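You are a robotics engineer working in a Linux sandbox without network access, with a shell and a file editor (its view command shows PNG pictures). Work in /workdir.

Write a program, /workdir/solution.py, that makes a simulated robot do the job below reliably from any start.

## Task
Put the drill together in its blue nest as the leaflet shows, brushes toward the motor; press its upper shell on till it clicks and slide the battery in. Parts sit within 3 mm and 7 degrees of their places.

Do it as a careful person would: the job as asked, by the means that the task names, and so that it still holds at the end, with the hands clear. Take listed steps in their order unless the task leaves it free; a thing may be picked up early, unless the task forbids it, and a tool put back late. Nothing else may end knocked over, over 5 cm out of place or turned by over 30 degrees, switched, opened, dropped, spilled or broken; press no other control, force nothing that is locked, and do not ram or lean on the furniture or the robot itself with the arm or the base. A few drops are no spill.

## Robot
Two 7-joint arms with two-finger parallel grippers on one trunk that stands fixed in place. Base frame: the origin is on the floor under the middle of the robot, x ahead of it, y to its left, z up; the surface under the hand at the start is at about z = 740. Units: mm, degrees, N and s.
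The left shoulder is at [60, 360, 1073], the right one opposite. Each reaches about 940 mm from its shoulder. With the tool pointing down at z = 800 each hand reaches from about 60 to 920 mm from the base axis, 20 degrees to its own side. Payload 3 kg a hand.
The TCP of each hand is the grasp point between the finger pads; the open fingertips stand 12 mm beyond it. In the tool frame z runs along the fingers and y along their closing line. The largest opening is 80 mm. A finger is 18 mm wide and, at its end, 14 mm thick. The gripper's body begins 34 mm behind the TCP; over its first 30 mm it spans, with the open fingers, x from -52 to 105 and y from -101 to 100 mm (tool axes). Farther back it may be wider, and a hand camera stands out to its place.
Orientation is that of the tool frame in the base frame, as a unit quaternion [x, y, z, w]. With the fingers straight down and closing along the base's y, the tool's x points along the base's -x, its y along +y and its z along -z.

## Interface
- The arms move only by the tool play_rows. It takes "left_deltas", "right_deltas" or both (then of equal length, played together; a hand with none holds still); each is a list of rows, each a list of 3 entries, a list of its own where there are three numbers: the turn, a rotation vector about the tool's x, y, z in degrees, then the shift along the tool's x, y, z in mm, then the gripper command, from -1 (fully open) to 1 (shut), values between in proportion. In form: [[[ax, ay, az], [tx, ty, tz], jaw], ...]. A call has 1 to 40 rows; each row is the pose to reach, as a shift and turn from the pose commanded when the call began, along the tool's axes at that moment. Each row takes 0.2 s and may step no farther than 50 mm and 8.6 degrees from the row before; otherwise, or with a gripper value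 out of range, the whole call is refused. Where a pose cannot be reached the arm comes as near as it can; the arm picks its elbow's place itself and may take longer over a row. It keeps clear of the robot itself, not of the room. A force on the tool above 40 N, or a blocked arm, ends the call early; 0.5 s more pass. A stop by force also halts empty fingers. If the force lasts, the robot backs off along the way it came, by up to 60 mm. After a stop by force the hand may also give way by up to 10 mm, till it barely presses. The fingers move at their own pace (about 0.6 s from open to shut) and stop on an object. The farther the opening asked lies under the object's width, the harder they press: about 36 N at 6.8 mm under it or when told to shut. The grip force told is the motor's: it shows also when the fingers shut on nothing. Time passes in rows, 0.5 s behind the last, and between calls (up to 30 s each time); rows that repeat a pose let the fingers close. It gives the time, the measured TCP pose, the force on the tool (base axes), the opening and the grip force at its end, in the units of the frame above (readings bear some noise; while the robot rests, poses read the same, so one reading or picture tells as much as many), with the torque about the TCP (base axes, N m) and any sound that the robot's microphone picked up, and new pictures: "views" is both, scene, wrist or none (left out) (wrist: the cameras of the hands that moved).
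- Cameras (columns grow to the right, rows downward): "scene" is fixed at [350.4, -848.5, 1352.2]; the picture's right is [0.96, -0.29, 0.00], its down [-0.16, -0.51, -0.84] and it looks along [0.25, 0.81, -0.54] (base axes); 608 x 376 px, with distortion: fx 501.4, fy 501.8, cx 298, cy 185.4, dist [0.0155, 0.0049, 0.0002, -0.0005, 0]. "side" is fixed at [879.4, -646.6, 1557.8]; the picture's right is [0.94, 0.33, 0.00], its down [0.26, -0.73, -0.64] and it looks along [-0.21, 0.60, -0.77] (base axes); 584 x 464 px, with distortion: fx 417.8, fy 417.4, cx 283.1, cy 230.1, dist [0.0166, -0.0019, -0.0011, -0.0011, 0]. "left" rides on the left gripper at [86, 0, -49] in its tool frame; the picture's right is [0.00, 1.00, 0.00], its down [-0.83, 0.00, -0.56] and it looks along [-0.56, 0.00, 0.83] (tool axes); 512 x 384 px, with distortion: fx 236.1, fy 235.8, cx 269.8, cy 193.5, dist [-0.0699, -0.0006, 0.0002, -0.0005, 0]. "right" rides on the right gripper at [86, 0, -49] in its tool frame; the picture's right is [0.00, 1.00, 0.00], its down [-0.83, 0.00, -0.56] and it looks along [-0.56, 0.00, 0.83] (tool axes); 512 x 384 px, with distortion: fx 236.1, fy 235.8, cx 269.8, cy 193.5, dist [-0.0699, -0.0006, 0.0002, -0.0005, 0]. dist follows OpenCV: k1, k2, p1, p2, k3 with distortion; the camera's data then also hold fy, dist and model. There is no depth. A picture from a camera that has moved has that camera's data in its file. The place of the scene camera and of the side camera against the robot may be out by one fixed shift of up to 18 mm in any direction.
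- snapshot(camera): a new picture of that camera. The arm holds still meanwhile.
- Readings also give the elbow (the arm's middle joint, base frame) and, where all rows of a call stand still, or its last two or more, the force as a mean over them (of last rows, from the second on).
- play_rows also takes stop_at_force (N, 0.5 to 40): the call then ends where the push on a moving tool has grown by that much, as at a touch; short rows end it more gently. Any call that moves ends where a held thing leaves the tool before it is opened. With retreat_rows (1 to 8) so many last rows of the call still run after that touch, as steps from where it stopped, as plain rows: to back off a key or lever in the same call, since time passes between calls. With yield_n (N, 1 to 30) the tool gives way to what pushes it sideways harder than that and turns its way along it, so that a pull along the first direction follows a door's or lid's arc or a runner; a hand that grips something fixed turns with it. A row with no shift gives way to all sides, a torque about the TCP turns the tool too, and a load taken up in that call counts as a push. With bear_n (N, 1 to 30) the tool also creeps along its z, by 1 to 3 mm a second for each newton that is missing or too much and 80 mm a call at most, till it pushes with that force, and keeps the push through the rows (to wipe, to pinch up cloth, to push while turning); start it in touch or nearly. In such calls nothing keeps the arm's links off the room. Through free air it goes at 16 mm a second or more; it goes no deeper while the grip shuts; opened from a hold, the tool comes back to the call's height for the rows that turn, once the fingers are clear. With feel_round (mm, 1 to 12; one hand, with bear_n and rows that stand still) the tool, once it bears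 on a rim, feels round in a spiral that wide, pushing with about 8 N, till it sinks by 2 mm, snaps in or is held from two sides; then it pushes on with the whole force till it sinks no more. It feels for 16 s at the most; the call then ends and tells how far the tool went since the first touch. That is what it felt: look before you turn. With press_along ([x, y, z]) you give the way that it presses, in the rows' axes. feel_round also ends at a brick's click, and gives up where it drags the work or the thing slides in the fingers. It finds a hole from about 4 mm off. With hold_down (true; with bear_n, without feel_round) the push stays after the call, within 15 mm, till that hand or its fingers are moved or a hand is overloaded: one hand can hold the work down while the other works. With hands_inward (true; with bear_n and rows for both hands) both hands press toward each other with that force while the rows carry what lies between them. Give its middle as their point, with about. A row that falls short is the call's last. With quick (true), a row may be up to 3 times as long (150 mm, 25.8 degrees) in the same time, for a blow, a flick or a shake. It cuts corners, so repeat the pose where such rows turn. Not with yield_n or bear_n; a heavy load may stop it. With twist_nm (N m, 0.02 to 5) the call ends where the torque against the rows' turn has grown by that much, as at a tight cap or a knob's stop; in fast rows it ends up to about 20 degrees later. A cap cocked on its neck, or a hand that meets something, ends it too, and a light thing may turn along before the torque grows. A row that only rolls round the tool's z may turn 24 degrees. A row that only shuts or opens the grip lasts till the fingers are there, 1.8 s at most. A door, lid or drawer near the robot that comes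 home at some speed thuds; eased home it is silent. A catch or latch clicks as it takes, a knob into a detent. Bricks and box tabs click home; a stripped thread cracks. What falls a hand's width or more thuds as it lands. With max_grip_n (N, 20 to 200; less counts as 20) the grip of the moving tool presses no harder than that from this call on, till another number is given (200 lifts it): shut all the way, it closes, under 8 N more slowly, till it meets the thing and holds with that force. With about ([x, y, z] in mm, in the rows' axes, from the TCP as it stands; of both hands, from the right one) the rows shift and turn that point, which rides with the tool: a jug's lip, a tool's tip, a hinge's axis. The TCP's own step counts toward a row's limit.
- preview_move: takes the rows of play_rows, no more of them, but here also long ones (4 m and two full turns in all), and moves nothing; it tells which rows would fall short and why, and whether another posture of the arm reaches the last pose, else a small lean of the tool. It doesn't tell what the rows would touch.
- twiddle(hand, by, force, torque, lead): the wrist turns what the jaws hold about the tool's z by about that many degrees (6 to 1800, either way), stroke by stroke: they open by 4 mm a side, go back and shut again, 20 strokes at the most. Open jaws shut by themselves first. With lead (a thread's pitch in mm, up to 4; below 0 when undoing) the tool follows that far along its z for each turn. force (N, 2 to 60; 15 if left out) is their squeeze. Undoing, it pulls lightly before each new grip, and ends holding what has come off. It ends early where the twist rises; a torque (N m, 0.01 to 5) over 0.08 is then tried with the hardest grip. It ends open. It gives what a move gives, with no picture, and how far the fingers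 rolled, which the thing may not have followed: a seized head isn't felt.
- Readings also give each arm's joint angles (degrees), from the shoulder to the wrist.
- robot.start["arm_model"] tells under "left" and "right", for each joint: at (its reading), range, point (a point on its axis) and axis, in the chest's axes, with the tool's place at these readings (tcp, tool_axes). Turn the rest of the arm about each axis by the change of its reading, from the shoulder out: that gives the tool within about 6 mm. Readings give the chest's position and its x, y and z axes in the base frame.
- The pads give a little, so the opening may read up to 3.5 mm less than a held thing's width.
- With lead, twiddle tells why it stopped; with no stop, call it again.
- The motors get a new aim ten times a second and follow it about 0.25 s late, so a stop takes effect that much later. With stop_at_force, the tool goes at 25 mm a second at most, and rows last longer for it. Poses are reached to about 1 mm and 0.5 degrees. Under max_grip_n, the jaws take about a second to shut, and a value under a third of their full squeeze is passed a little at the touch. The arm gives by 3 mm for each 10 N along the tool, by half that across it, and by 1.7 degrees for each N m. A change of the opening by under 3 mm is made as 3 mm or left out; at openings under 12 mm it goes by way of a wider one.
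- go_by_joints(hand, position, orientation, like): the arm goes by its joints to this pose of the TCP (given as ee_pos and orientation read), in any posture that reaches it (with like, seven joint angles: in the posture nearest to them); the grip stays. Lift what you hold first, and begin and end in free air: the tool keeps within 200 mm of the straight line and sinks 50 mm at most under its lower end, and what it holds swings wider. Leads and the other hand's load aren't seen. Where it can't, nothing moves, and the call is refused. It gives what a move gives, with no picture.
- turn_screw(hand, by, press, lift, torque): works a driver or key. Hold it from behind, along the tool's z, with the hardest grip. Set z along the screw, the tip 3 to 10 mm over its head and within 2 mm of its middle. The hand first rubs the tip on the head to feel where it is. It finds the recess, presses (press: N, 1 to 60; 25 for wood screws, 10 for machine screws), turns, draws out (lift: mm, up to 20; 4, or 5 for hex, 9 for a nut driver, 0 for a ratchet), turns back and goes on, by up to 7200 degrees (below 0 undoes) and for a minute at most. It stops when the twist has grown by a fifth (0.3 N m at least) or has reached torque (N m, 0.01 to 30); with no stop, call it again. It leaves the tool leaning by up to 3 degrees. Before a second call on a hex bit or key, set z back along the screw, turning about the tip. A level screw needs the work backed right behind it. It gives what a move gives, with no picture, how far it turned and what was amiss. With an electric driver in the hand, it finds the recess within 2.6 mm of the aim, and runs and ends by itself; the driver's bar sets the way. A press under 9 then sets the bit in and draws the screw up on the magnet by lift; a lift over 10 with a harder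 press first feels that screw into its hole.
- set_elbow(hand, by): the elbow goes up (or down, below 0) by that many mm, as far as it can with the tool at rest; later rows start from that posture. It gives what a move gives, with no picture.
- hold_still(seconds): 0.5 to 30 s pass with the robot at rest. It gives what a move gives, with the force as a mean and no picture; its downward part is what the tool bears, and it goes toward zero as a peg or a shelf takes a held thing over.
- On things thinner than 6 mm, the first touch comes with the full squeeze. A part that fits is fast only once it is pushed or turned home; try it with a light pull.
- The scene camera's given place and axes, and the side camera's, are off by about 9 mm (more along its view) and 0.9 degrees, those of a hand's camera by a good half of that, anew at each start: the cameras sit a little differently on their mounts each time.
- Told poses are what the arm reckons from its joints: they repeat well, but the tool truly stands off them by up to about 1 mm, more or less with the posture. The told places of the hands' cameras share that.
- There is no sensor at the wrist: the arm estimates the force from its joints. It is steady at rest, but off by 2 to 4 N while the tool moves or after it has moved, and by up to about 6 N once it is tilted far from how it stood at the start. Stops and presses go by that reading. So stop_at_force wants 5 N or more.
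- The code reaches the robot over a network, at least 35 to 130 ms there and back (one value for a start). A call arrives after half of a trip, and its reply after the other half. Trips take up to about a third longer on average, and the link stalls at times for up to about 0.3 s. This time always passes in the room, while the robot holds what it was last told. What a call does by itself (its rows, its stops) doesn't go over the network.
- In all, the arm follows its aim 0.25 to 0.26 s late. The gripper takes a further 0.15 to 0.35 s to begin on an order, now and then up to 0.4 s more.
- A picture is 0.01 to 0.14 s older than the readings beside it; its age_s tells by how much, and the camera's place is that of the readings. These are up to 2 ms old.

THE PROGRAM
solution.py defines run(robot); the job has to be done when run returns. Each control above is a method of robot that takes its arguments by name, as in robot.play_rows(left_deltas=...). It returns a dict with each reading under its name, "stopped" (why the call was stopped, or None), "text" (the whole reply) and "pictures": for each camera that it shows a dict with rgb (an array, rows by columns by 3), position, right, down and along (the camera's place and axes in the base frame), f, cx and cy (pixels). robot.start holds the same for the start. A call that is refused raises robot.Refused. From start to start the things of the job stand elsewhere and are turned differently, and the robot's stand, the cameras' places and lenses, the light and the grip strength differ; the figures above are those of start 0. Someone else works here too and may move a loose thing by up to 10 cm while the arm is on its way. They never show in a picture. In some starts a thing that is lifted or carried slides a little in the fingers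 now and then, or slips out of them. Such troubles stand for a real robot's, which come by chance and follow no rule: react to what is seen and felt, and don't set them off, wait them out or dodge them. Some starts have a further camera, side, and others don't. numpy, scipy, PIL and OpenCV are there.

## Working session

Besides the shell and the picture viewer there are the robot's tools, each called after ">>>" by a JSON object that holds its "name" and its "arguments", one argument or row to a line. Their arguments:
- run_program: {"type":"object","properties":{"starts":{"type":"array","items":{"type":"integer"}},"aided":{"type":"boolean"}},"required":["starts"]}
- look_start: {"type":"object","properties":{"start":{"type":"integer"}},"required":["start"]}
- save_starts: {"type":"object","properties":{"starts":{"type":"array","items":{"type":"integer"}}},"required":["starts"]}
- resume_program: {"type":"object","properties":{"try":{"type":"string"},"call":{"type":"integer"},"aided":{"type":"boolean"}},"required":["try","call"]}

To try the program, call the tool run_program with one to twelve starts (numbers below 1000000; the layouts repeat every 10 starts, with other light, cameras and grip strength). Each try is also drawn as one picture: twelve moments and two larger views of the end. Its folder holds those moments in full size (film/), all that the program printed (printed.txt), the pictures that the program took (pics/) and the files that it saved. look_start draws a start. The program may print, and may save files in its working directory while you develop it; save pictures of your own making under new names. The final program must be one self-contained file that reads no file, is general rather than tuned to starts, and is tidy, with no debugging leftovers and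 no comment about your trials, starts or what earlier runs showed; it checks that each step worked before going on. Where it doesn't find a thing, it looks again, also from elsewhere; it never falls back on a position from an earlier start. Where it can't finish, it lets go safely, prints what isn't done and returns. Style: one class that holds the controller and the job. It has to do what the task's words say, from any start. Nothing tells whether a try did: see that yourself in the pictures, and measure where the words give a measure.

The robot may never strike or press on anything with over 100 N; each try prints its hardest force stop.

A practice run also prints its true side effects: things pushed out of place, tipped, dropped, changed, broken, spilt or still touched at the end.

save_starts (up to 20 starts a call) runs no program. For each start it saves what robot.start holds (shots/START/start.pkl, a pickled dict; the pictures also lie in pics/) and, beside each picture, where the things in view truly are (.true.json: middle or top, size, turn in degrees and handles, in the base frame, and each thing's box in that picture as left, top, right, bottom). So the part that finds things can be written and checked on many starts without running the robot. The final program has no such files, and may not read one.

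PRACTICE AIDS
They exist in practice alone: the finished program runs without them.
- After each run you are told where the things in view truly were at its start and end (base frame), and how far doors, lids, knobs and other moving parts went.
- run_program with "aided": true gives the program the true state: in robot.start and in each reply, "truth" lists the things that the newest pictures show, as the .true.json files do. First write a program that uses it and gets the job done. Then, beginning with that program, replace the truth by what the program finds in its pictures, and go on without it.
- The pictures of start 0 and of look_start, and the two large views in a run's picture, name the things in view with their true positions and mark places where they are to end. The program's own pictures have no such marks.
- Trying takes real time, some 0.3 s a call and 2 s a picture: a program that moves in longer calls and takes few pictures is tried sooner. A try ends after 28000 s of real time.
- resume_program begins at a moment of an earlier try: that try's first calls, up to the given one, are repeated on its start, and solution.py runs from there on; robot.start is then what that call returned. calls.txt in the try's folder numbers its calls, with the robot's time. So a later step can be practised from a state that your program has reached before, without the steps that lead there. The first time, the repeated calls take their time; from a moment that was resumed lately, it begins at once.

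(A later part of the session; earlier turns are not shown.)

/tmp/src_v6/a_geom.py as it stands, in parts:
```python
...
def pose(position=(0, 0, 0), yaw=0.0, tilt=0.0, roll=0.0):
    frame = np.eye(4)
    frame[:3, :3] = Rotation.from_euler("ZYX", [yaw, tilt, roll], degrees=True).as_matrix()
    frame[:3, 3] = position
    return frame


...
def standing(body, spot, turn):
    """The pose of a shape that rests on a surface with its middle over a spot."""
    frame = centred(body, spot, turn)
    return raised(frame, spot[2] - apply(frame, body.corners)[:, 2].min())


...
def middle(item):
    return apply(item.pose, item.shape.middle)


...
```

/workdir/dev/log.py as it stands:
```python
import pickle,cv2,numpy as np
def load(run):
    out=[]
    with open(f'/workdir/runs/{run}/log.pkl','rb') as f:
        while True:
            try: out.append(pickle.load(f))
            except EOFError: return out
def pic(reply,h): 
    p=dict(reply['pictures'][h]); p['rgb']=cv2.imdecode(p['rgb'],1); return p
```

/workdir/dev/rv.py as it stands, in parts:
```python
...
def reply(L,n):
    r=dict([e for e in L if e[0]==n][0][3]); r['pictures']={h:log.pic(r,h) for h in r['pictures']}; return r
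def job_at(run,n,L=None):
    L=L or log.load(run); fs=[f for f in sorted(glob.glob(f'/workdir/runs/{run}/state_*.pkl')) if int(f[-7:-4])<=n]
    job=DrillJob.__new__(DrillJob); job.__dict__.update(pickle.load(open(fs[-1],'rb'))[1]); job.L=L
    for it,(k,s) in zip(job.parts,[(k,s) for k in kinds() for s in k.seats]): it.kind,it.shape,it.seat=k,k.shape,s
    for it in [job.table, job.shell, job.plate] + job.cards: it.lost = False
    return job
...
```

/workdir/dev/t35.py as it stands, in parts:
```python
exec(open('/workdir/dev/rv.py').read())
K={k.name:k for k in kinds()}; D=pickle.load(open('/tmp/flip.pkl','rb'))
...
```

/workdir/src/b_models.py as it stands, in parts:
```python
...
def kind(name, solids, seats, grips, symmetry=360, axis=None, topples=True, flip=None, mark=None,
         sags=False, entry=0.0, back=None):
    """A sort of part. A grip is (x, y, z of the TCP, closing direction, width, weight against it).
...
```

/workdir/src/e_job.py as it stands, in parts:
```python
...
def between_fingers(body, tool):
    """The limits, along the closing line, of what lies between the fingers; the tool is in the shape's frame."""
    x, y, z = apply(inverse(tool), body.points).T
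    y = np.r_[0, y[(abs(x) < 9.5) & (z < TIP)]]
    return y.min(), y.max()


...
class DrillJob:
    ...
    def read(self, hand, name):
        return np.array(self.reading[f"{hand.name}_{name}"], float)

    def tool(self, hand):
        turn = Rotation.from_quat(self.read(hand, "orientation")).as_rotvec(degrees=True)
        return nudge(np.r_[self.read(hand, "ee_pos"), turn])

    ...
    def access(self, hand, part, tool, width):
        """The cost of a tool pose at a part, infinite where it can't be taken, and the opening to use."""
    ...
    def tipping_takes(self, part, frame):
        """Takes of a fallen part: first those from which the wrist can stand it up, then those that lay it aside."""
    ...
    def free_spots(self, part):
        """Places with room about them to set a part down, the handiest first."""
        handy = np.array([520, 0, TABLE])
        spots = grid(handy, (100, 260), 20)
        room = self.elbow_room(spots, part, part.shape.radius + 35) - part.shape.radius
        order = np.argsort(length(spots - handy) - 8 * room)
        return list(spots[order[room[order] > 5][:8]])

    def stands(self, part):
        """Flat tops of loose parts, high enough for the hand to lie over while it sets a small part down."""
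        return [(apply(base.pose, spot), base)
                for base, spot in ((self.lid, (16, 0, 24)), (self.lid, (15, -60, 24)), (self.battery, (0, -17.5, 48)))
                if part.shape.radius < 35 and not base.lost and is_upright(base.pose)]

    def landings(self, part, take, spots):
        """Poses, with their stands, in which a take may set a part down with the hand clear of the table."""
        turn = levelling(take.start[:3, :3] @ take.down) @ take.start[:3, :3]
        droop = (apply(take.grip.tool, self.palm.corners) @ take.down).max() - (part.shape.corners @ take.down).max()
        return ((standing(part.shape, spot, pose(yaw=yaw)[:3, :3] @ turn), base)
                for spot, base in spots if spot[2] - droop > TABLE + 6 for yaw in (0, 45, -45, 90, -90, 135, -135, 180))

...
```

```bash
cd /workdir; export OMP_NUM_THREADS=1 OPENBLAS_NUM_THREADS=1
cat > dev/t36.py <<'E'
exec(open('/workdir/dev/rv.py').read()); trace=lambda *a:None
L=log.load('032_start51'); job=job_at('032_start51',91,L); job.reading=reply(L,0); job.in_reach=lambda p:True
p=job.parts[0]
print([ (q.kind.name,middle(q).round()) for q in job.parts])
for spot in ((569,-312,788),(480,-20,740)):
    p.pose=standing(p.shape,np.array(spot,float),pose(yaw=117,roll=180)[:3,:3]); p.lost=False
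    spots=[(s,None) for s in job.free_spots(p)][:4]+job.stands(p)
    print(spots)
    for takes in job.tipping_takes(p,p.pose):
        takes=list(takes); ok=[t for t in takes if any(job.landings(p,t,spots))]
        acc=[(t,h) for t in ok for h in job.hands if job.access(h,p,t.start@t.reach,max(t.grip.width, 2 * max(np.abs(between_fingers(p.shape, t.reach)))))[1]]
        print(len(takes),len(ok),len(acc), sorted({round(np.degrees(np.arccos(t.grip.tool[:3,2]@t.down))) for t in takes}),sorted({(round(np.degrees(np.arccos(t.grip.tool[:3,2]@t.down))),b is not None) for t in ok for g,b in job.landings(p,t,spots)}))
print(p.kind.downs)
E
python3 dev/t36.py
```

```text
[('brush holder', array([660.,  97., 753.])), ('brush holder', array([715.,  54., 752.])), ('dust filter', array([421.,   7., 753.])), ('reversing lever', array([424., -47., 751.])), ('work light', array([ 834., -128.,  750.])), ('speed slide', array([523.,  23., 751.])), ('belt clip', array([ 459., -222.,  750.])), ('motor', array([855., -46., 758.])), ('gear unit', array([813., 173., 761.])), ('terminal block', array([769.,  79., 755.])), ('control board', array([834.,  87., 756.])), ('capacitor', array([725., 110., 755.])), ('trigger switch', array([616., 120., 756.])), ('upper shell', array([ 761., -394.,  752.])), ('battery', array([ 558., -304.,  764.]))]
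[(array([480., -20., 740.]), None), (array([500., -40., 740.]), None), (array([500., -60., 740.]), None), (array([480., -40., 740.]), None), (array([ 698.03, -384.42,  764.35]), namespace(kind=namespace(name='upper shell', shape=namespace(planes=array([[ -1.  ,   0.  ,   0.  , -70.8 ],
       [ -0.98,  -0.2 ,   0.  , -73.52],
       [ -0.98,   0.  ,   0.2 , -71.92],
       ...,
       [  0.93,   0.36,   0.  ,  -2.67],
       [  0.98,   0.17,   0.  , -14.84],
       [  1.  ,  -0.02,   0.  , -39.49]], shape=(256, 4)), count=array([102,   6,   6,   6,   6,   6, 102,  22]), first=array([  0, 102, 108, 114, 120, 126, 132, 234]), spheres=array([[  0.  ,   0.  ,  12.  ,  75.08],
       [-27.05,   0.  ,  22.05,  26.92],
       [ 36.  ,   0.  ,  22.05,  12.03],
       [ 42.  ,   0.  ,  22.05,  12.03],
       [ 48.  ,   0.  ,  22.05,  12.03],
       [ 54.  ,   0.  ,  22.05,  12.03],
       [ 17.11, -74.35,  11.99,  78.66],
       [ 20.26, -92.23,  22.05,  44.3 ]]), solids=[array([[-70.8 , -20.9 ,   0.  ],
       [-70.27, -23.58,   0.  ],
       [-68.75, -25.85,   0.  ],
       [-66.48, -27.37,   0.  ],
       [-63.8 , -27.9 ,   0.  ],
       [-70.8 ,  20.9 ,   0.  ],
       [-70.27,  23.58,   0.  ],
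       [-68.75,  25.85,   0.  ],
       [-66.48,  27.37,   0.  ],
       [-63.8 ,  27.9 ,   0.  ],
       [ 70.8 , -20.9 ,   0.  ],
       [ 70.27, -23.58,   0.  ],
       [ 68.75, -25.85,   0.  ],
       [ 66.48, -27.37,   0.  ],
       [ 63.8 , -27.9 ,   0.  ],
       [ 70.8 ,  20.9 ,   0.  ],
       [ 70.27,  23.58,   0.  ],
       [ 68.75,  25.85,   0.  ],
       [ 66.48,  27.37,   0.  ],
       [ 63.8 ,  27.9 ,   0.  ],
       [-70.8 , -20.9 ,  12.7 ],
       [-70.27, -23.58,  12.7 ],
       [-68.75, -25.85,  12.7 ],
       [-66.48, -27.37,  12.7 ],
       [-63.8 , -27.9 ,  12.7 ],
       [-70.8 ,  20.9 ,  12.7 ],
       [-70.27,  23.58,  12.7 ],
       [-68.75,  25.85,  12.7 ],
       [-66.48,  27.37,  12.7 ],
       [-63.8 ,  27.9 ,  12.7 ],
       [ 70.8 , -20.9 ,  12.7 ],
       [ 70.27, -23.58,  12.7 ],
       [ 68.75, -25.85,  12.7 ],
       [ 66.48, -27.37,  12.7 ],
       [ 63.8 , -27.9 ,  12.7 ],
       [ 70.8 ,  20.9 ,  12.7 ],
       [ 70.27,  23.58,  12.7 ],
       [ 68.75,  25.85,  12.7 ],
       [ 66.48,  27.37,  12.7 ],
       [ 63.8 ,  27.9 ,  12.7 ],
       [-69.94, -20.9 ,  17.02],
       [-69.47, -23.25,  17.02],
       [-68.14, -25.24,  17.02],
       [-66.15, -26.57,  17.02],
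       [-63.8 , -27.04,  17.02],
       [-69.94,  20.9 ,  17.02],
       [-69.47,  23.25,  17.02],
       [-68.14,  25.24,  17.02],
       [-66.15,  26.57,  17.02],
       [-63.8 ,  27.04,  17.02],
       [ 69.94, -20.9 ,  17.02],
       [ 69.47, -23.25,  17.02],
       [ 68.14, -25.24,  17.02],
       [ 66.15, -26.57,  17.02],
       [ 63.8 , -27.04,  17.02],
       [ 69.94,  20.9 ,  17.02],
       [ 69.47,  23.25,  17.02],
       [ 68.14,  25.24,  17.02],
       [ 66.15,  26.57,  17.02],
       [ 63.8 ,  27.04,  17.02],
       [-67.49, -20.9 ,  20.69],
       [-67.21, -22.31,  20.69],
       [-66.41, -23.51,  20.69],
       [-65.21, -24.31,  20.69],
       [-63.8 , -24.59,  20.69],
       [-67.49,  20.9 ,  20.69],
       [-67.21,  22.31,  20.69],
       [-66.41,  23.51,  20.69],
       [-65.21,  24.31,  20.69],
       [-63.8 ,  24.59,  20.69],
       [ 67.49, -20.9 ,  20.69],
       [ 67.21, -22.31,  20.69],
       [ 66.41, -23.51,  20.69],
       [ 65.21, -24.31,  20.69],
       [ 63.8 , -24.59,  20.69],
       [ 67.49,  20.9 ,  20.69],
       [ 67.21,  22.31,  20.69],
       [ 66.41,  23.51,  20.69],
       [ 65.21,  24.31,  20.69],
       [ 63.8 ,  24.59,  20.69],
       [-63.82, -20.9 ,  23.14],
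       [-63.82, -20.91,  23.14],
       [-63.82, -20.92,  23.14],
       [-63.81, -20.92,  23.14],
       [-63.8 , -20.92,  23.14],
       [-63.82,  20.9 ,  23.14],
       [-63.82,  20.91,  23.14],
       [-63.82,  20.92,  23.14],
       [-63.81,  20.92,  23.14],
       [-63.8 ,  20.92,  23.14],
       [ 63.82, -20.9 ,  23.14],
       [ 63.82, -20.91,  23.14],
       [ 63.82, -20.92,  23.14],
       [ 63.81, -20.92,  23.14],
       [ 63.8 , -20.92,  23.14],
       [ 63.82,  20.9 ,  23.14],
       [ 63.82,  20.91,  23.14],
       [ 63.82,  20.92,  23.14],
       [ 63.81,  20.92,  23.14],
       [ 63.8 ,  20.92,  23.14],
       [-59.5 , -16.6 ,  24.  ],
       [-59.5 , -16.6 ,  24.  ],
       [-59.5 , -16.6 ,  24.  ],
       [-59.5 , -16.6 ,  24.  ],
       [-59.5 , -16.6 ,  24.  ],
       [-59.5 ,  16.6 ,  24.  ],
       [-59.5 ,  16.6 ,  24.  ],
       [-59.5 ,  16.6 ,  24.  ],
       [-59.5 ,  16.6 ,  24.  ],
       [-59.5 ,  16.6 ,  24.  ],
       [ 59.5 , -16.6 ,  24.  ],
       [ 59.5 , -16.6 ,  24.  ],
       [ 59.5 , -16.6 ,  24.  ],
       [ 59.5 , -16.6 ,  24.  ],
       [ 59.5 , -16.6 ,  24.  ],
       [ 59.5 ,  16.6 ,  24.  ],
       [ 59.5 ,  16.6 ,  24.  ],
       [ 59.5 ,  16.6 ,  24.  ],
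       [ 59.5 ,  16.6 ,  24.  ],
       [ 59.5 ,  16.6 ,  24.  ]]), array([[-52. ,  -9.9,  20. ],
       [-52. ,   9.9,  20. ],
       [ -2.1,  -9.9,  20. ],
       [ -2.1,   9.9,  20. ],
       [-52. ,  -9.9,  24.1],
       [-52. ,   9.9,  24.1],
       [ -2.1,  -9.9,  24.1],
       [ -2.1,   9.9,  24.1]]), array([[ 34.9, -11.8,  20. ],
       [ 34.9,  11.8,  20. ],
       [ 37.1, -11.8,  20. ],
       [ 37.1,  11.8,  20. ],
       [ 34.9, -11.8,  24.1],
       [ 34.9,  11.8,  24.1],
       [ 37.1, -11.8,  24.1],
       [ 37.1,  11.8,  24.1]]), array([[ 40.9, -11.8,  20. ],
       [ 40.9,  11.8,  20. ],
       [ 43.1, -11.8,  20. ],
       [ 43.1,  11.8,  20. ],
       [ 40.9, -11.8,  24.1],
       [ 40.9,  11.8,  24.1],
       [ 43.1, -11.8,  24.1],
       [ 43.1,  11.8,  24.1]]), array([[ 46.9, -11.8,  20. ],
       [ 46.9,  11.8,  20. ],
       [ 49.1, -11.8,  20. ],
       [ 49.1,  11.8,  20. ],
       [ 46.9, -11.8,  24.1],
       [ 46.9,  11.8,  24.1],
       [ 49.1, -11.8,  24.1],
       [ 49.1,  11.8,  24.1]]), array([[ 52.9, -11.8,  20. ],
       [ 52.9,  11.8,  20. ],
       [ 55.1, -11.8,  20. ],
       [ 55.1,  11.8,  20. ],
       [ 52.9, -11.8,  24.1],
       [ 52.9,  11.8,  24.1],
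       [ 55.1, -11.8,  24.1],
       [ 55.1,  11.8,  24.1]]), array([[   4.48, -146.14,    0.  ],
       [   5.47, -148.68,    0.  ],
       [   7.36, -150.65,    0.  ],
       [   9.86, -151.75,    0.  ],
       [  12.59, -151.81,    0.  ],
       [ -19.31,  -11.22,    0.  ],
       [ -19.25,   -8.49,    0.  ],
       [ -18.15,   -5.99,    0.  ],
       [ -16.17,   -4.1 ,    0.  ],
       [ -13.63,   -3.11,    0.  ],
       [  53.53, -137.49,    0.  ],
       [  53.47, -140.22,    0.  ],
       [  52.37, -142.72,    0.  ],
       [  50.39, -144.61,    0.  ],
       [  47.85, -145.6 ,    0.  ],
       [  29.74,   -2.57,    0.  ],
       [  28.75,   -0.02,    0.  ],
       [  26.86,    1.95,    0.  ],
       [  24.36,    3.05,    0.  ],
       [  21.63,    3.11,    0.  ],
       [   4.48, -146.14,   12.68],
       [   5.47, -148.68,   12.68],
       [   7.36, -150.65,   12.68],
       [   9.86, -151.75,   12.68],
       [  12.59, -151.81,   12.68],
       [ -19.31,  -11.22,   12.68],
       [ -19.25,   -8.49,   12.68],
       [ -18.15,   -5.99,   12.68],
       [ -16.17,   -4.1 ,   12.68],
       [ -13.63,   -3.11,   12.68],
       [  53.53, -137.49,   12.68],
       [  53.47, -140.22,   12.68],
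       [  52.37, -142.72,   12.68],
       [  50.39, -144.61,   12.68],
       [  47.85, -145.6 ,   12.68],
       [  29.74,   -2.57,   12.68],
       [  28.75,   -0.02,   12.68],
       [  26.86,    1.95,   12.68],
       [  24.36,    3.05,   12.68],
       [  21.63,    3.11,   12.68],
       [   5.33, -145.99,   17.  ],
       [   6.2 , -148.22,   17.  ],
       [   7.86, -149.95,   17.  ],
       [  10.05, -150.91,   17.  ],
       [  12.44, -150.97,   17.  ],
       [ -18.46,  -11.07,   17.  ],
       [ -18.41,   -8.67,   17.  ],
       [ -17.44,   -6.48,   17.  ],
       [ -15.71,   -4.82,   17.  ],
       [ -13.48,   -3.96,   17.  ],
       [  52.68, -137.64,   17.  ],
       [  52.63, -140.03,   17.  ],
       [  51.66, -142.23,   17.  ],
       [  49.93, -143.88,   17.  ],
       [  47.7 , -144.75,   17.  ],
       [  28.89,   -2.72,   17.  ],
       [  28.02,   -0.49,   17.  ],
       [  26.37,    1.24,   17.  ],
       [  24.17,    2.21,   17.  ],
       [  21.78,    2.26,   17.  ],
       [   7.74, -145.56,   20.67],
       [   8.26, -146.9 ,   20.67],
       [   9.26, -147.94,   20.67],
       [  10.58, -148.52,   20.67],
       [  12.02, -148.55,   20.67],
       [ -16.05,  -10.64,   20.67],
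       [ -16.02,   -9.2 ,   20.67],
       [ -15.44,   -7.89,   20.67],
       [ -14.4 ,   -6.89,   20.67],
       [ -13.05,   -6.37,   20.67],
       [  50.27, -138.06,   20.67],
       [  50.24, -139.5 ,   20.67],
       [  49.66, -140.82,   20.67],
       [  48.62, -141.82,   20.67],
       [  47.27, -142.34,   20.67],
       [  26.48,   -3.14,   20.67],
       [  25.96,   -1.8 ,   20.67],
       [  24.96,   -0.76,   20.67],
       [  23.64,   -0.18,   20.67],
       [  22.2 ,   -0.15,   20.67],
       [  11.35, -144.92,   23.12],
       [  11.36, -144.93,   23.12],
       [  11.36, -144.94,   23.12],
       [  11.37, -144.94,   23.12],
       [  11.38, -144.94,   23.12],
       [ -12.44,  -10.01,   23.12],
       [ -12.44,  -10.  ,   23.12],
       [ -12.43,   -9.99,   23.12],
       [ -12.43,   -9.98,   23.12],
       [ -12.42,   -9.98,   23.12],
       [  46.66, -138.7 ,   23.12],
       [  46.66, -138.71,   23.12],
       [  46.65, -138.72,   23.12],
       [  46.65, -138.72,   23.12],
       [  46.64, -138.73,   23.12],
       [  22.87,   -3.78,   23.12],
       [  22.86,   -3.77,   23.12],
       [  22.86,   -3.77,   23.12],
       [  22.85,   -3.76,   23.12],
       [  22.84,   -3.76,   23.12],
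       [  14.87, -139.94,   23.98],
       [  14.87, -139.94,   23.98],
       [  14.87, -139.94,   23.98],
       [  14.87, -139.94,   23.98],
       [  14.87, -139.94,   23.98],
       [  -7.43,  -13.49,   23.98],
       [  -7.43,  -13.49,   23.98],
       [  -7.43,  -13.49,   23.98],
       [  -7.43,  -13.49,   23.98],
       [  -7.43,  -13.49,   23.98],
       [  41.65, -135.22,   23.98],
       [  41.65, -135.22,   23.98],
       [  41.65, -135.22,   23.98],
       [  41.65, -135.22,   23.98],
       [  41.65, -135.22,   23.98],
       [  19.36,   -8.77,   23.98],
       [  19.36,   -8.77,   23.98],
       [  19.36,   -8.77,   23.98],
       [  19.36,   -8.77,   23.98],
       [  19.36,   -8.77,   23.98]]), array([[  15.34, -127.06,   20.  ],
       [  16.86, -130.99,   20.  ],
       [  19.78, -134.03,   20.  ],
       [  23.63, -135.73,   20.  ],
       [  27.85, -135.82,   20.  ],
       [   3.72,  -61.18,   20.  ],
       [   3.81,  -56.97,   20.  ],
       [   5.51,  -53.11,   20.  ],
       [   8.55,  -50.19,   20.  ],
       [  12.48,  -48.67,   20.  ],
       [  36.81, -123.28,   20.  ],
       [  36.71, -127.49,   20.  ],
       [  35.02, -131.35,   20.  ],
       [  31.97, -134.26,   20.  ],
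       [  28.04, -135.79,   20.  ],
       [  25.19,  -57.39,   20.  ],
       [  23.66,  -53.47,   20.  ],
       [  20.75,  -50.42,   20.  ],
       [  16.89,  -48.72,   20.  ],
       [  12.68,  -48.63,   20.  ],
       [  15.34, -127.06,   24.1 ],
       [  16.86, -130.99,   24.1 ],
       [  19.78, -134.03,   24.1 ],
       [  23.63, -135.73,   24.1 ],
       [  27.85, -135.82,   24.1 ],
       [   3.72,  -61.18,   24.1 ],
       [   3.81,  -56.97,   24.1 ],
       [   5.51,  -53.11,   24.1 ],
       [   8.55,  -50.19,   24.1 ],
       [  12.48,  -48.67,   24.1 ],
       [  36.81, -123.28,   24.1 ],
       [  36.71, -127.49,   24.1 ],
       [  35.02, -131.35,   24.1 ],
       [  31.97, -134.26,   24.1 ],
       [  28.04, -135.79,   24.1 ],
       [  25.19,  -57.39,   24.1 ],
       [  23.66,  -53.47,   24.1 ],
       [  20.75,  -50.42,   24.1 ],
       [  16.89,  -48.72,   24.1 ],
       [  12.68,  -48.63,   24.1 ]])], material=array([5, 6, 6, 6, 6, 6, 5, 6]), corners=array([[ -70.8 ,  -20.9 ,    0.  ],
       [ -70.27,  -23.58,    0.  ],
       [ -70.8 ,   20.9 ,    0.  ],
       [ -70.27,   23.58,    0.  ],
       [ -68.75,   25.85,    0.  ],
       [ -66.48,   27.37,    0.  ],
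       [ -63.8 ,   27.9 ,    0.  ],
       [  70.8 ,  -20.9 ,    0.  ],
       [  70.8 ,   20.9 ,    0.  ],
       [  70.27,   23.58,    0.  ],
       [  68.75,   25.85,    0.  ],
       [  66.48,   27.37,    0.  ],
       [  63.8 ,   27.9 ,    0.  ],
       [ -70.8 ,  -20.9 ,   12.7 ],
       [ -70.27,  -23.58,   12.7 ],
       [ -70.8 ,   20.9 ,   12.7 ],
       [ -70.27,   23.58,   12.7 ],
       [ -68.75,   25.85,   12.7 ],
       [ -66.48,   27.37,   12.7 ],
       [ -63.8 ,   27.9 ,   12.7 ],
       [  70.8 ,  -20.9 ,   12.7 ],
       [  70.8 ,   20.9 ,   12.7 ],
       [  70.27,   23.58,   12.7 ],
       [  68.75,   25.85,   12.7 ],
       [  66.48,   27.37,   12.7 ],
       [  63.8 ,   27.9 ,   12.7 ],
       [ -69.94,  -20.9 ,   17.02],
       [ -69.47,  -23.25,   17.02],
       [ -69.94,   20.9 ,   17.02],
       [ -69.47,   23.25,   17.02],
       [ -68.14,   25.24,   17.02],
       [ -66.15,   26.57,   17.02],
       [ -63.8 ,   27.04,   17.02],
       [  69.94,  -20.9 ,   17.02],
       [  69.94,   20.9 ,   17.02],
       [  69.47,   23.25,   17.02],
       [  68.14,   25.24,   17.02],
       [  66.15,   26.57,   17.02],
       [  63.8 ,   27.04,   17.02],
       [ -67.49,  -20.9 ,   20.69],
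       [ -67.21,  -22.31,   20.69],
       [ -67.49,   20.9 ,   20.69],
       [ -67.21,   22.31,   20.69],
       [ -66.41,   23.51,   20.69],
       [ -65.21,   24.31,   20.69],
       [ -63.8 ,   24.59,   20.69],
       [  67.49,  -20.9 ,   20.69],
       [  67.49,   20.9 ,   20.69],
       [  67.21,   22.31,   20.69],
       [  66.41,   23.51,   20.69],
       [  65.21,   24.31,   20.69],
       [  63.8 ,   24.59,   20.69],
       [ -63.82,  -20.9 ,   23.14],
       [ -63.82,  -20.91,   23.14],
       [ -63.82,   20.9 ,   23.14],
       [ -63.82,   20.91,   23.14],
       [ -63.82,   20.92,   23.14],
       [ -63.81,   20.92,   23.14],
       [ -63.8 ,   20.92,   23.14],
       [  63.82,  -20.9 ,   23.14],
       [  63.82,   20.9 ,   23.14],
       [  63.82,   20.91,   23.14],
       [  63.82,   20.92,   23.14],
       [  63.81,   20.92,   23.14],
       [  63.8 ,   20.92,   23.14],
       [ -59.5 ,  -16.6 ,   24.  ],
< truncated lines 393-5894 >
...  [-21.65,  -0.39,   5.  ],
       [-19.7 ,   0.  ,   5.  ],
       [ 24.8 , -30.  ,   5.  ],
       [ 24.41, -31.95,   5.  ],
       [ 23.31, -33.61,   5.  ],
       [ 21.65, -34.71,   5.  ],
       [ 19.7 , -35.1 ,   5.  ],
       [ 24.8 ,  -5.1 ,   5.  ],
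       [ 24.41,  -3.15,   5.  ],
       [ 23.31,  -1.49,   5.  ],
       [ 21.65,  -0.39,   5.  ],
       [ 19.7 ,   0.  ,   5.  ],
       [-24.42, -30.  ,   3.09],
       [-24.06, -31.81,   3.09],
       [-23.04, -33.34,   3.09],
       [-21.51, -34.36,   3.09],
       [-19.7 , -34.72,   3.09],
       [-24.42,  -5.1 ,   3.09],
       [-24.06,  -3.29,   3.09],
       [-23.04,  -1.76,   3.09],
       [-21.51,  -0.74,   3.09],
       [-19.7 ,  -0.38,   3.09],
       [ 24.42, -30.  ,   3.09],
       [ 24.06, -31.81,   3.09],
       [ 23.04, -33.34,   3.09],
       [ 21.51, -34.36,   3.09],
       [ 19.7 , -34.72,   3.09],
       [ 24.42,  -5.1 ,   3.09],
       [ 24.06,  -3.29,   3.09],
       [ 23.04,  -1.76,   3.09],
       [ 21.51,  -0.74,   3.09],
       [ 19.7 ,  -0.38,   3.09],
       [-23.34, -30.  ,   1.46],
       [-23.06, -31.39,   1.46],
       [-22.27, -32.57,   1.46],
       [-21.09, -33.36,   1.46],
       [-19.7 , -33.64,   1.46],
       [-23.34,  -5.1 ,   1.46],
       [-23.06,  -3.71,   1.46],
       [-22.27,  -2.53,   1.46],
       [-21.09,  -1.74,   1.46],
       [-19.7 ,  -1.46,   1.46],
       [ 23.34, -30.  ,   1.46],
       [ 23.06, -31.39,   1.46],
       [ 22.27, -32.57,   1.46],
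       [ 21.09, -33.36,   1.46],
       [ 19.7 , -33.64,   1.46],
       [ 23.34,  -5.1 ,   1.46],
       [ 23.06,  -3.71,   1.46],
       [ 22.27,  -2.53,   1.46],
       [ 21.09,  -1.74,   1.46],
       [ 19.7 ,  -1.46,   1.46],
       [-21.71, -30.  ,   0.38],
       [-21.56, -30.77,   0.38],
       [-21.12, -31.42,   0.38],
       [-20.47, -31.86,   0.38],
       [-19.7 , -32.01,   0.38],
       [-21.71,  -5.1 ,   0.38],
       [-21.56,  -4.33,   0.38],
       [-21.12,  -3.68,   0.38],
       [-20.47,  -3.24,   0.38],
       [-19.7 ,  -3.09,   0.38],
       [ 21.71, -30.  ,   0.38],
       [ 21.56, -30.77,   0.38],
       [ 21.12, -31.42,   0.38],
       [ 20.47, -31.86,   0.38],
       [ 19.7 , -32.01,   0.38],
       [ 21.71,  -5.1 ,   0.38],
       [ 21.56,  -4.33,   0.38],
       [ 21.12,  -3.68,   0.38],
       [ 20.47,  -3.24,   0.38],
       [ 19.7 ,  -3.09,   0.38],
       [-19.8 , -30.  ,   0.  ],
       [-19.79, -30.04,   0.  ],
       [-19.77, -30.07,   0.  ],
       [-19.74, -30.09,   0.  ],
       [-19.7 , -30.1 ,   0.  ],
       [-19.8 ,  -5.1 ,   0.  ],
       [-19.79,  -5.06,   0.  ],
       [-19.77,  -5.03,   0.  ],
       [-19.74,  -5.01,   0.  ],
       [-19.7 ,  -5.  ,   0.  ],
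       [ 19.8 , -30.  ,   0.  ],
       [ 19.79, -30.04,   0.  ],
       [ 19.77, -30.07,   0.  ],
       [ 19.74, -30.09,   0.  ],
       [ 19.7 , -30.1 ,   0.  ],
       [ 19.8 ,  -5.1 ,   0.  ],
       [ 19.79,  -5.06,   0.  ],
       [ 19.77,  -5.03,   0.  ],
       [ 19.74,  -5.01,   0.  ],
       [ 19.7 ,  -5.  ,   0.  ],
       [-24.8 , -30.  ,  43.  ],
       [-24.41, -31.95,  43.  ],
       [-23.31, -33.61,  43.  ],
       [-21.65, -34.71,  43.  ],
       [-19.7 , -35.1 ,  43.  ],
       [-24.8 ,  -5.1 ,  43.  ],
       [-24.41,  -3.15,  43.  ],
       [-23.31,  -1.49,  43.  ],
       [-21.65,  -0.39,  43.  ],
       [-19.7 ,   0.  ,  43.  ],
       [ 24.8 , -30.  ,  43.  ],
       [ 24.41, -31.95,  43.  ],
       [ 23.31, -33.61,  43.  ],
       [ 21.65, -34.71,  43.  ],
       [ 19.7 , -35.1 ,  43.  ],
       [ 24.8 ,  -5.1 ,  43.  ],
       [ 24.41,  -3.15,  43.  ],
       [ 23.31,  -1.49,  43.  ],
       [ 21.65,  -0.39,  43.  ],
       [ 19.7 ,   0.  ,  43.  ],
       [-24.42, -30.  ,  44.91],
       [-24.06, -31.81,  44.91],
       [-23.04, -33.34,  44.91],
       [-21.51, -34.36,  44.91],
       [-19.7 , -34.72,  44.91],
       [-24.42,  -5.1 ,  44.91],
       [-24.06,  -3.29,  44.91],
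       [-23.04,  -1.76,  44.91],
       [-21.51,  -0.74,  44.91],
       [-19.7 ,  -0.38,  44.91],
       [ 24.42, -30.  ,  44.91],
       [ 24.06, -31.81,  44.91],
       [ 23.04, -33.34,  44.91],
       [ 21.51, -34.36,  44.91],
       [ 19.7 , -34.72,  44.91],
       [ 24.42,  -5.1 ,  44.91],
       [ 24.06,  -3.29,  44.91],
       [ 23.04,  -1.76,  44.91],
       [ 21.51,  -0.74,  44.91],
       [ 19.7 ,  -0.38,  44.91],
       [-23.34, -30.  ,  46.54],
       [-23.06, -31.39,  46.54],
       [-22.27, -32.57,  46.54],
       [-21.09, -33.36,  46.54],
       [-19.7 , -33.64,  46.54],
       [-23.34,  -5.1 ,  46.54],
       [-23.06,  -3.71,  46.54],
       [-22.27,  -2.53,  46.54],
       [-21.09,  -1.74,  46.54],
       [-19.7 ,  -1.46,  46.54],
       [ 23.34, -30.  ,  46.54],
       [ 23.06, -31.39,  46.54],
       [ 22.27, -32.57,  46.54],
       [ 21.09, -33.36,  46.54],
       [ 19.7 , -33.64,  46.54],
       [ 23.34,  -5.1 ,  46.54],
       [ 23.06,  -3.71,  46.54],
       [ 22.27,  -2.53,  46.54],
       [ 21.09,  -1.74,  46.54],
       [ 19.7 ,  -1.46,  46.54],
       [-21.71, -30.  ,  47.62],
       [-21.56, -30.77,  47.62],
       [-21.12, -31.42,  47.62],
       [-20.47, -31.86,  47.62],
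       [-19.7 , -32.01,  47.62],
       [-21.71,  -5.1 ,  47.62],
       [-21.56,  -4.33,  47.62],
       [-21.12,  -3.68,  47.62],
       [-20.47,  -3.24,  47.62],
       [-19.7 ,  -3.09,  47.62],
       [ 21.71, -30.  ,  47.62],
       [ 21.56, -30.77,  47.62],
       [ 21.12, -31.42,  47.62],
       [ 20.47, -31.86,  47.62],
       [ 19.7 , -32.01,  47.62],
       [ 21.71,  -5.1 ,  47.62],
       [ 21.56,  -4.33,  47.62],
       [ 21.12,  -3.68,  47.62],
       [ 20.47,  -3.24,  47.62],
       [ 19.7 ,  -3.09,  47.62],
       [-19.8 , -30.  ,  48.  ],
       [-19.79, -30.04,  48.  ],
       [-19.77, -30.07,  48.  ],
       [-19.74, -30.09,  48.  ],
       [-19.7 , -30.1 ,  48.  ],
       [-19.8 ,  -5.1 ,  48.  ],
       [-19.79,  -5.06,  48.  ],
       [-19.77,  -5.03,  48.  ],
       [-19.74,  -5.01,  48.  ],
       [-19.7 ,  -5.  ,  48.  ],
       [ 19.8 , -30.  ,  48.  ],
       [ 19.79, -30.04,  48.  ],
       [ 19.77, -30.07,  48.  ],
       [ 19.74, -30.09,  48.  ],
       [ 19.7 , -30.1 ,  48.  ],
       [ 19.8 ,  -5.1 ,  48.  ],
       [ 19.79,  -5.06,  48.  ],
       [ 19.77,  -5.03,  48.  ],
       [ 19.74,  -5.01,  48.  ],
       [ 19.7 ,  -5.  ,  48.  ]]), array([[-16.9,  -2. ,   9.2],
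       [-16.9,  31.5,   9.2],
       [ 16.9,  -2. ,   9.2],
       [ 16.9,  31.5,   9.2],
       [-16.9,  -2. ,  39.1],
       [-16.9,  31.5,  39.1],
       [ 16.9,  -2. ,  39.1],
       [ 16.9,  31.5,  39.1]]), array([[-16.8, -27.5,  45. ],
       [-16.8,  -7.9,  45. ],
       [ 16.8, -27.5,  45. ],
       [ 16.8,  -7.9,  45. ],
       [-16.8, -27.5,  48.1],
       [-16.8,  -7.9,  48.1],
       [ 16.8, -27.5,  48.1],
       [ 16.8,  -7.9,  48.1]]), array([[-10.1 ,  18.4 ,  35.  ],
       [-10.1 ,  27.7 ,  35.  ],
       [ -3.85,  18.4 ,  35.  ],
       [ -3.85,  27.7 ,  35.  ],
       [-10.1 ,  18.4 ,  39.2 ],
       [-10.1 ,  27.7 ,  39.2 ],
       [ -3.85,  18.4 ,  39.2 ],
       [ -3.85,  27.7 ,  39.2 ]]), array([[ 3.85, 18.4 , 35.  ],
       [ 3.85, 27.7 , 35.  ],
       [10.1 , 18.4 , 35.  ],
       [10.1 , 27.7 , 35.  ],
       [ 3.85, 18.4 , 39.2 ],
       [ 3.85, 27.7 , 39.2 ],
       [10.1 , 18.4 , 39.2 ],
       [10.1 , 27.7 , 39.2 ]])], material=array([16,  6,  6, 15, 15]), corners=array([[-24.8 , -30.  ,   5.  ],
       [-24.41, -31.95,   5.  ],
       [-23.31, -33.61,   5.  ],
       [-21.65, -34.71,   5.  ],
       [-19.7 , -35.1 ,   5.  ],
       [-24.8 ,  -5.1 ,   5.  ],
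       [-24.41,  -3.15,   5.  ],
       [ 24.8 , -30.  ,   5.  ],
       [ 24.41, -31.95,   5.  ],
       [ 23.31, -33.61,   5.  ],
       [ 21.65, -34.71,   5.  ],
       [ 19.7 , -35.1 ,   5.  ],
       [ 24.8 ,  -5.1 ,   5.  ],
       [ 24.41,  -3.15,   5.  ],
       [-24.42, -30.  ,   3.09],
       [-24.06, -31.81,   3.09],
       [-23.04, -33.34,   3.09],
       [-21.51, -34.36,   3.09],
       [-19.7 , -34.72,   3.09],
       [-24.42,  -5.1 ,   3.09],
       [-24.06,  -3.29,   3.09],
       [ 24.42, -30.  ,   3.09],
       [ 24.06, -31.81,   3.09],
       [ 23.04, -33.34,   3.09],
       [ 21.51, -34.36,   3.09],
       [ 19.7 , -34.72,   3.09],
       [ 24.42,  -5.1 ,   3.09],
       [ 24.06,  -3.29,   3.09],
       [-23.34, -30.  ,   1.46],
       [-23.06, -31.39,   1.46],
       [-22.27, -32.57,   1.46],
       [-21.09, -33.36,   1.46],
       [-19.7 , -33.64,   1.46],
       [-23.34,  -5.1 ,   1.46],
       [-23.06,  -3.71,   1.46],
       [ 23.34, -30.  ,   1.46],
       [ 23.06, -31.39,   1.46],
       [ 22.27, -32.57,   1.46],
       [ 21.09, -33.36,   1.46],
       [ 19.7 , -33.64,   1.46],
       [ 23.34,  -5.1 ,   1.46],
       [ 23.06,  -3.71,   1.46],
       [-21.71, -30.  ,   0.38],
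       [-21.56, -30.77,   0.38],
       [-21.12, -31.42,   0.38],
       [-20.47, -31.86,   0.38],
       [-19.7 , -32.01,   0.38],
       [-21.71,  -5.1 ,   0.38],
       [-21.56,  -4.33,   0.38],
       [-21.12,  -3.68,   0.38],
       [-20.47,  -3.24,   0.38],
       [-19.7 ,  -3.09,   0.38],
       [ 21.71, -30.  ,   0.38],
       [ 21.56, -30.77,   0.38],
       [ 21.12, -31.42,   0.38],
       [ 20.47, -31.86,   0.38],
       [ 19.7 , -32.01,   0.38],
       [ 21.71,  -5.1 ,   0.38],
       [ 21.56,  -4.33,   0.38],
       [ 21.12,  -3.68,   0.38],
       [ 20.47,  -3.24,   0.38],
       [ 19.7 ,  -3.09,   0.38],
       [-19.8 , -30.  ,   0.  ],
       [-19.79, -30.04,   0.  ],
       [-19.77, -30.07,   0.  ],
       [-19.74, -30.09,   0.  ],
       [-19.7 , -30.1 ,   0.  ],
       [-19.8 ,  -5.1 ,   0.  ],
       [-19.79,  -5.06,   0.  ],
       [-19.77,  -5.03,   0.  ],
       [-19.74,  -5.01,   0.  ],
       [-19.7 ,  -5.  ,   0.  ],
       [ 19.8 , -30.  ,   0.  ],
       [ 19.79, -30.04,   0.  ],
       [ 19.77, -30.07,   0.  ],
       [ 19.74, -30.09,   0.  ],
       [ 19.7 , -30.1 ,   0.  ],
       [ 19.8 ,  -5.1 ,   0.  ],
       [ 19.79,  -5.06,   0.  ],
       [ 19.77,  -5.03,   0.  ],
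       [ 19.74,  -5.01,   0.  ],
       [ 19.7 ,  -5.  ,   0.  ],
       [-24.8 , -30.  ,  43.  ],
       [-24.41, -31.95,  43.  ],
       [-23.31, -33.61,  43.  ],
       [-21.65, -34.71,  43.  ],
       [-19.7 , -35.1 ,  43.  ],
       [-24.8 ,  -5.1 ,  43.  ],
       [-24.41,  -3.15,  43.  ],
       [ 24.8 , -30.  ,  43.  ],
       [ 24.41, -31.95,  43.  ],
       [ 23.31, -33.61,  43.  ],
       [ 21.65, -34.71,  43.  ],
       [ 19.7 , -35.1 ,  43.  ],
       [ 24.8 ,  -5.1 ,  43.  ],
       [ 24.41,  -3.15,  43.  ],
       [-24.42, -30.  ,  44.91],
       [-24.06, -31.81,  44.91],
       [-23.04, -33.34,  44.91],
       [-21.51, -34.36,  44.91],
       [-19.7 , -34.72,  44.91],
       [-24.42,  -5.1 ,  44.91],
       [-24.06,  -3.29,  44.91],
       [ 24.42, -30.  ,  44.91],
       [ 24.06, -31.81,  44.91],
       [ 23.04, -33.34,  44.91],
       [ 21.51, -34.36,  44.91],
       [ 19.7 , -34.72,  44.91],
       [ 24.42,  -5.1 ,  44.91],
       [ 24.06,  -3.29,  44.91],
       [-23.34, -30.  ,  46.54],
       [-23.06, -31.39,  46.54],
       [-22.27, -32.57,  46.54],
       [-21.09, -33.36,  46.54],
       [-19.7 , -33.64,  46.54],
       [-23.34,  -5.1 ,  46.54],
       [-23.06,  -3.71,  46.54],
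       [ 23.34, -30.  ,  46.54],
       [ 23.06, -31.39,  46.54],
       [ 22.27, -32.57,  46.54],
       [ 21.09, -33.36,  46.54],
       [ 19.7 , -33.64,  46.54],
       [ 23.34,  -5.1 ,  46.54],
       [ 23.06,  -3.71,  46.54],
       [-21.71, -30.  ,  47.62],
       [-21.56, -30.77,  47.62],
       [-21.12, -31.42,  47.62],
       [-20.47, -31.86,  47.62],
       [-19.7 , -32.01,  47.62],
       [-21.71,  -5.1 ,  47.62],
       [-21.56,  -4.33,  47.62],
       [-21.12,  -3.68,  47.62],
       [-20.47,  -3.24,  47.62],
       [-19.7 ,  -3.09,  47.62],
       [ 21.71, -30.  ,  47.62],
       [ 21.56, -30.77,  47.62],
       [ 21.12, -31.42,  47.62],
       [ 20.47, -31.86,  47.62],
       [ 19.7 , -32.01,  47.62],
       [ 21.71,  -5.1 ,  47.62],
       [ 21.56,  -4.33,  47.62],
       [ 21.12,  -3.68,  47.62],
       [ 20.47,  -3.24,  47.62],
       [ 19.7 ,  -3.09,  47.62],
       [-19.8 , -30.  ,  48.  ],
       [-19.79, -30.04,  48.  ],
       [-19.77, -30.07,  48.  ],
       [-19.74, -30.09,  48.  ],
       [-19.7 , -30.1 ,  48.  ],
       [-19.8 ,  -5.1 ,  48.  ],
       [-19.79,  -5.06,  48.  ],
       [-19.77,  -5.03,  48.  ],
       [-19.74,  -5.01,  48.  ],
       [-19.7 ,  -5.  ,  48.  ],
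       [ 19.8 , -30.  ,  48.  ],
       [ 19.79, -30.04,  48.  ],
       [ 19.77, -30.07,  48.  ],
       [ 19.74, -30.09,  48.  ],
       [ 19.7 , -30.1 ,  48.  ],
       [ 19.8 ,  -5.1 ,  48.  ],
       [ 19.79,  -5.06,  48.  ],
       [ 19.77,  -5.03,  48.  ],
       [ 19.74,  -5.01,  48.  ],
       [ 19.7 ,  -5.  ,  48.  ],
       [-16.9 ,  31.5 ,   9.2 ],
       [ 16.9 ,  31.5 ,   9.2 ],
       [-16.9 ,  31.5 ,  39.1 ],
       [ 16.9 ,  31.5 ,  39.1 ],
       [-16.8 , -27.5 ,  48.1 ],
       [-16.8 ,  -7.9 ,  48.1 ],
       [ 16.8 , -27.5 ,  48.1 ],
       [ 16.8 ,  -7.9 ,  48.1 ]]), low=array([-24.8, -35.1,   0. ]), high=array([24.8, 31.5, 48.1]), templates={}, middle=array([ 0.  , -1.8 , 24.05]), radius=np.float64(44.325652690622846), edges=array([[-24.8 , -30.  ,  41.54, ...,  -0.2 ,  -0.  ,   2.92],
       [-24.8 , -30.  ,  38.62, ...,  -0.2 ,  -0.  ,   2.92],
       [-24.8 , -30.  ,  35.69, ...,  -0.2 ,  -0.  ,   2.92],
       ...,
       [  3.85,  19.95,  39.2 , ...,  -0.  ,   1.  ,   3.1 ],
       [  5.41,  27.7 ,  39.2 , ...,  -0.  ,   1.  ,   3.12],
       [  8.54,  27.7 ,  39.2 , ...,  -0.  ,   1.  ,   3.12]], shape=(1074, 13)), faces=array([[-24.8 , -20.4 ,  21.69, ...,  -0.  ,  17.67,  16.  ],
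       [-24.8 , -14.16,   7.01, ...,  -0.  ,  17.67,  16.  ],
       [-24.8 , -28.55,  25.6 , ...,  -0.  ,  17.67,  16.  ],
       ...,
       [  3.95,  18.75,  39.2 , ...,   1.  ,  18.99,  15.  ],
       [  9.01,  24.27,  39.2 , ...,   1.  ,  18.99,  15.  ],
       [  7.98,  22.31,  39.2 , ...,   1.  ,  18.99,  15.  ]], shape=(815, 8)), points=array([[-24.8 , -30.  ,  41.54],
       [-24.8 , -30.  ,  38.62],
       [-24.8 , -30.  ,  35.69],
       ...,
       [  3.95,  18.75,  39.2 ],
       [  9.01,  24.27,  39.2 ],
       [  7.98,  22.31,  39.2 ]], shape=(1889, 3))), seat=array([[   0.98,   -0.17,    0.  ,   30.31],
       [   0.17,    0.98,    0.  , -149.2 ],
       [   0.  ,    0.  ,    1.  ,    6.  ],
       [   0.  ,    0.  ,    0.  ,    1.  ]]), pose=array([[   0.55,   -0.83,   -0.  ,  556.65],
       [   0.83,    0.55,    0.  , -302.61],
       [   0.  ,   -0.  ,    1.  ,  740.12],
       [   0.  ,    0.  ,    0.  ,    1.  ]]), home=False, lost=False, tries=0, failed=[]))]
0 0 0 [] []
420 216 249 [46, 55, 66, 78] [(46, True), (66, True), (78, True)]
120 96 39 [46] [(46, True)]
240 192 57 [46] [(46, True)]
240 192 0 [46] [(46, True)]
[array([ 0.,  0., -1.]), array([ 1., -0.,  0.]), array([-0.,  1., -0.]), array([-1., -0.,  0.]), array([ 0., -1.,  0.]), array([-0., -0.,  1.])]
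```

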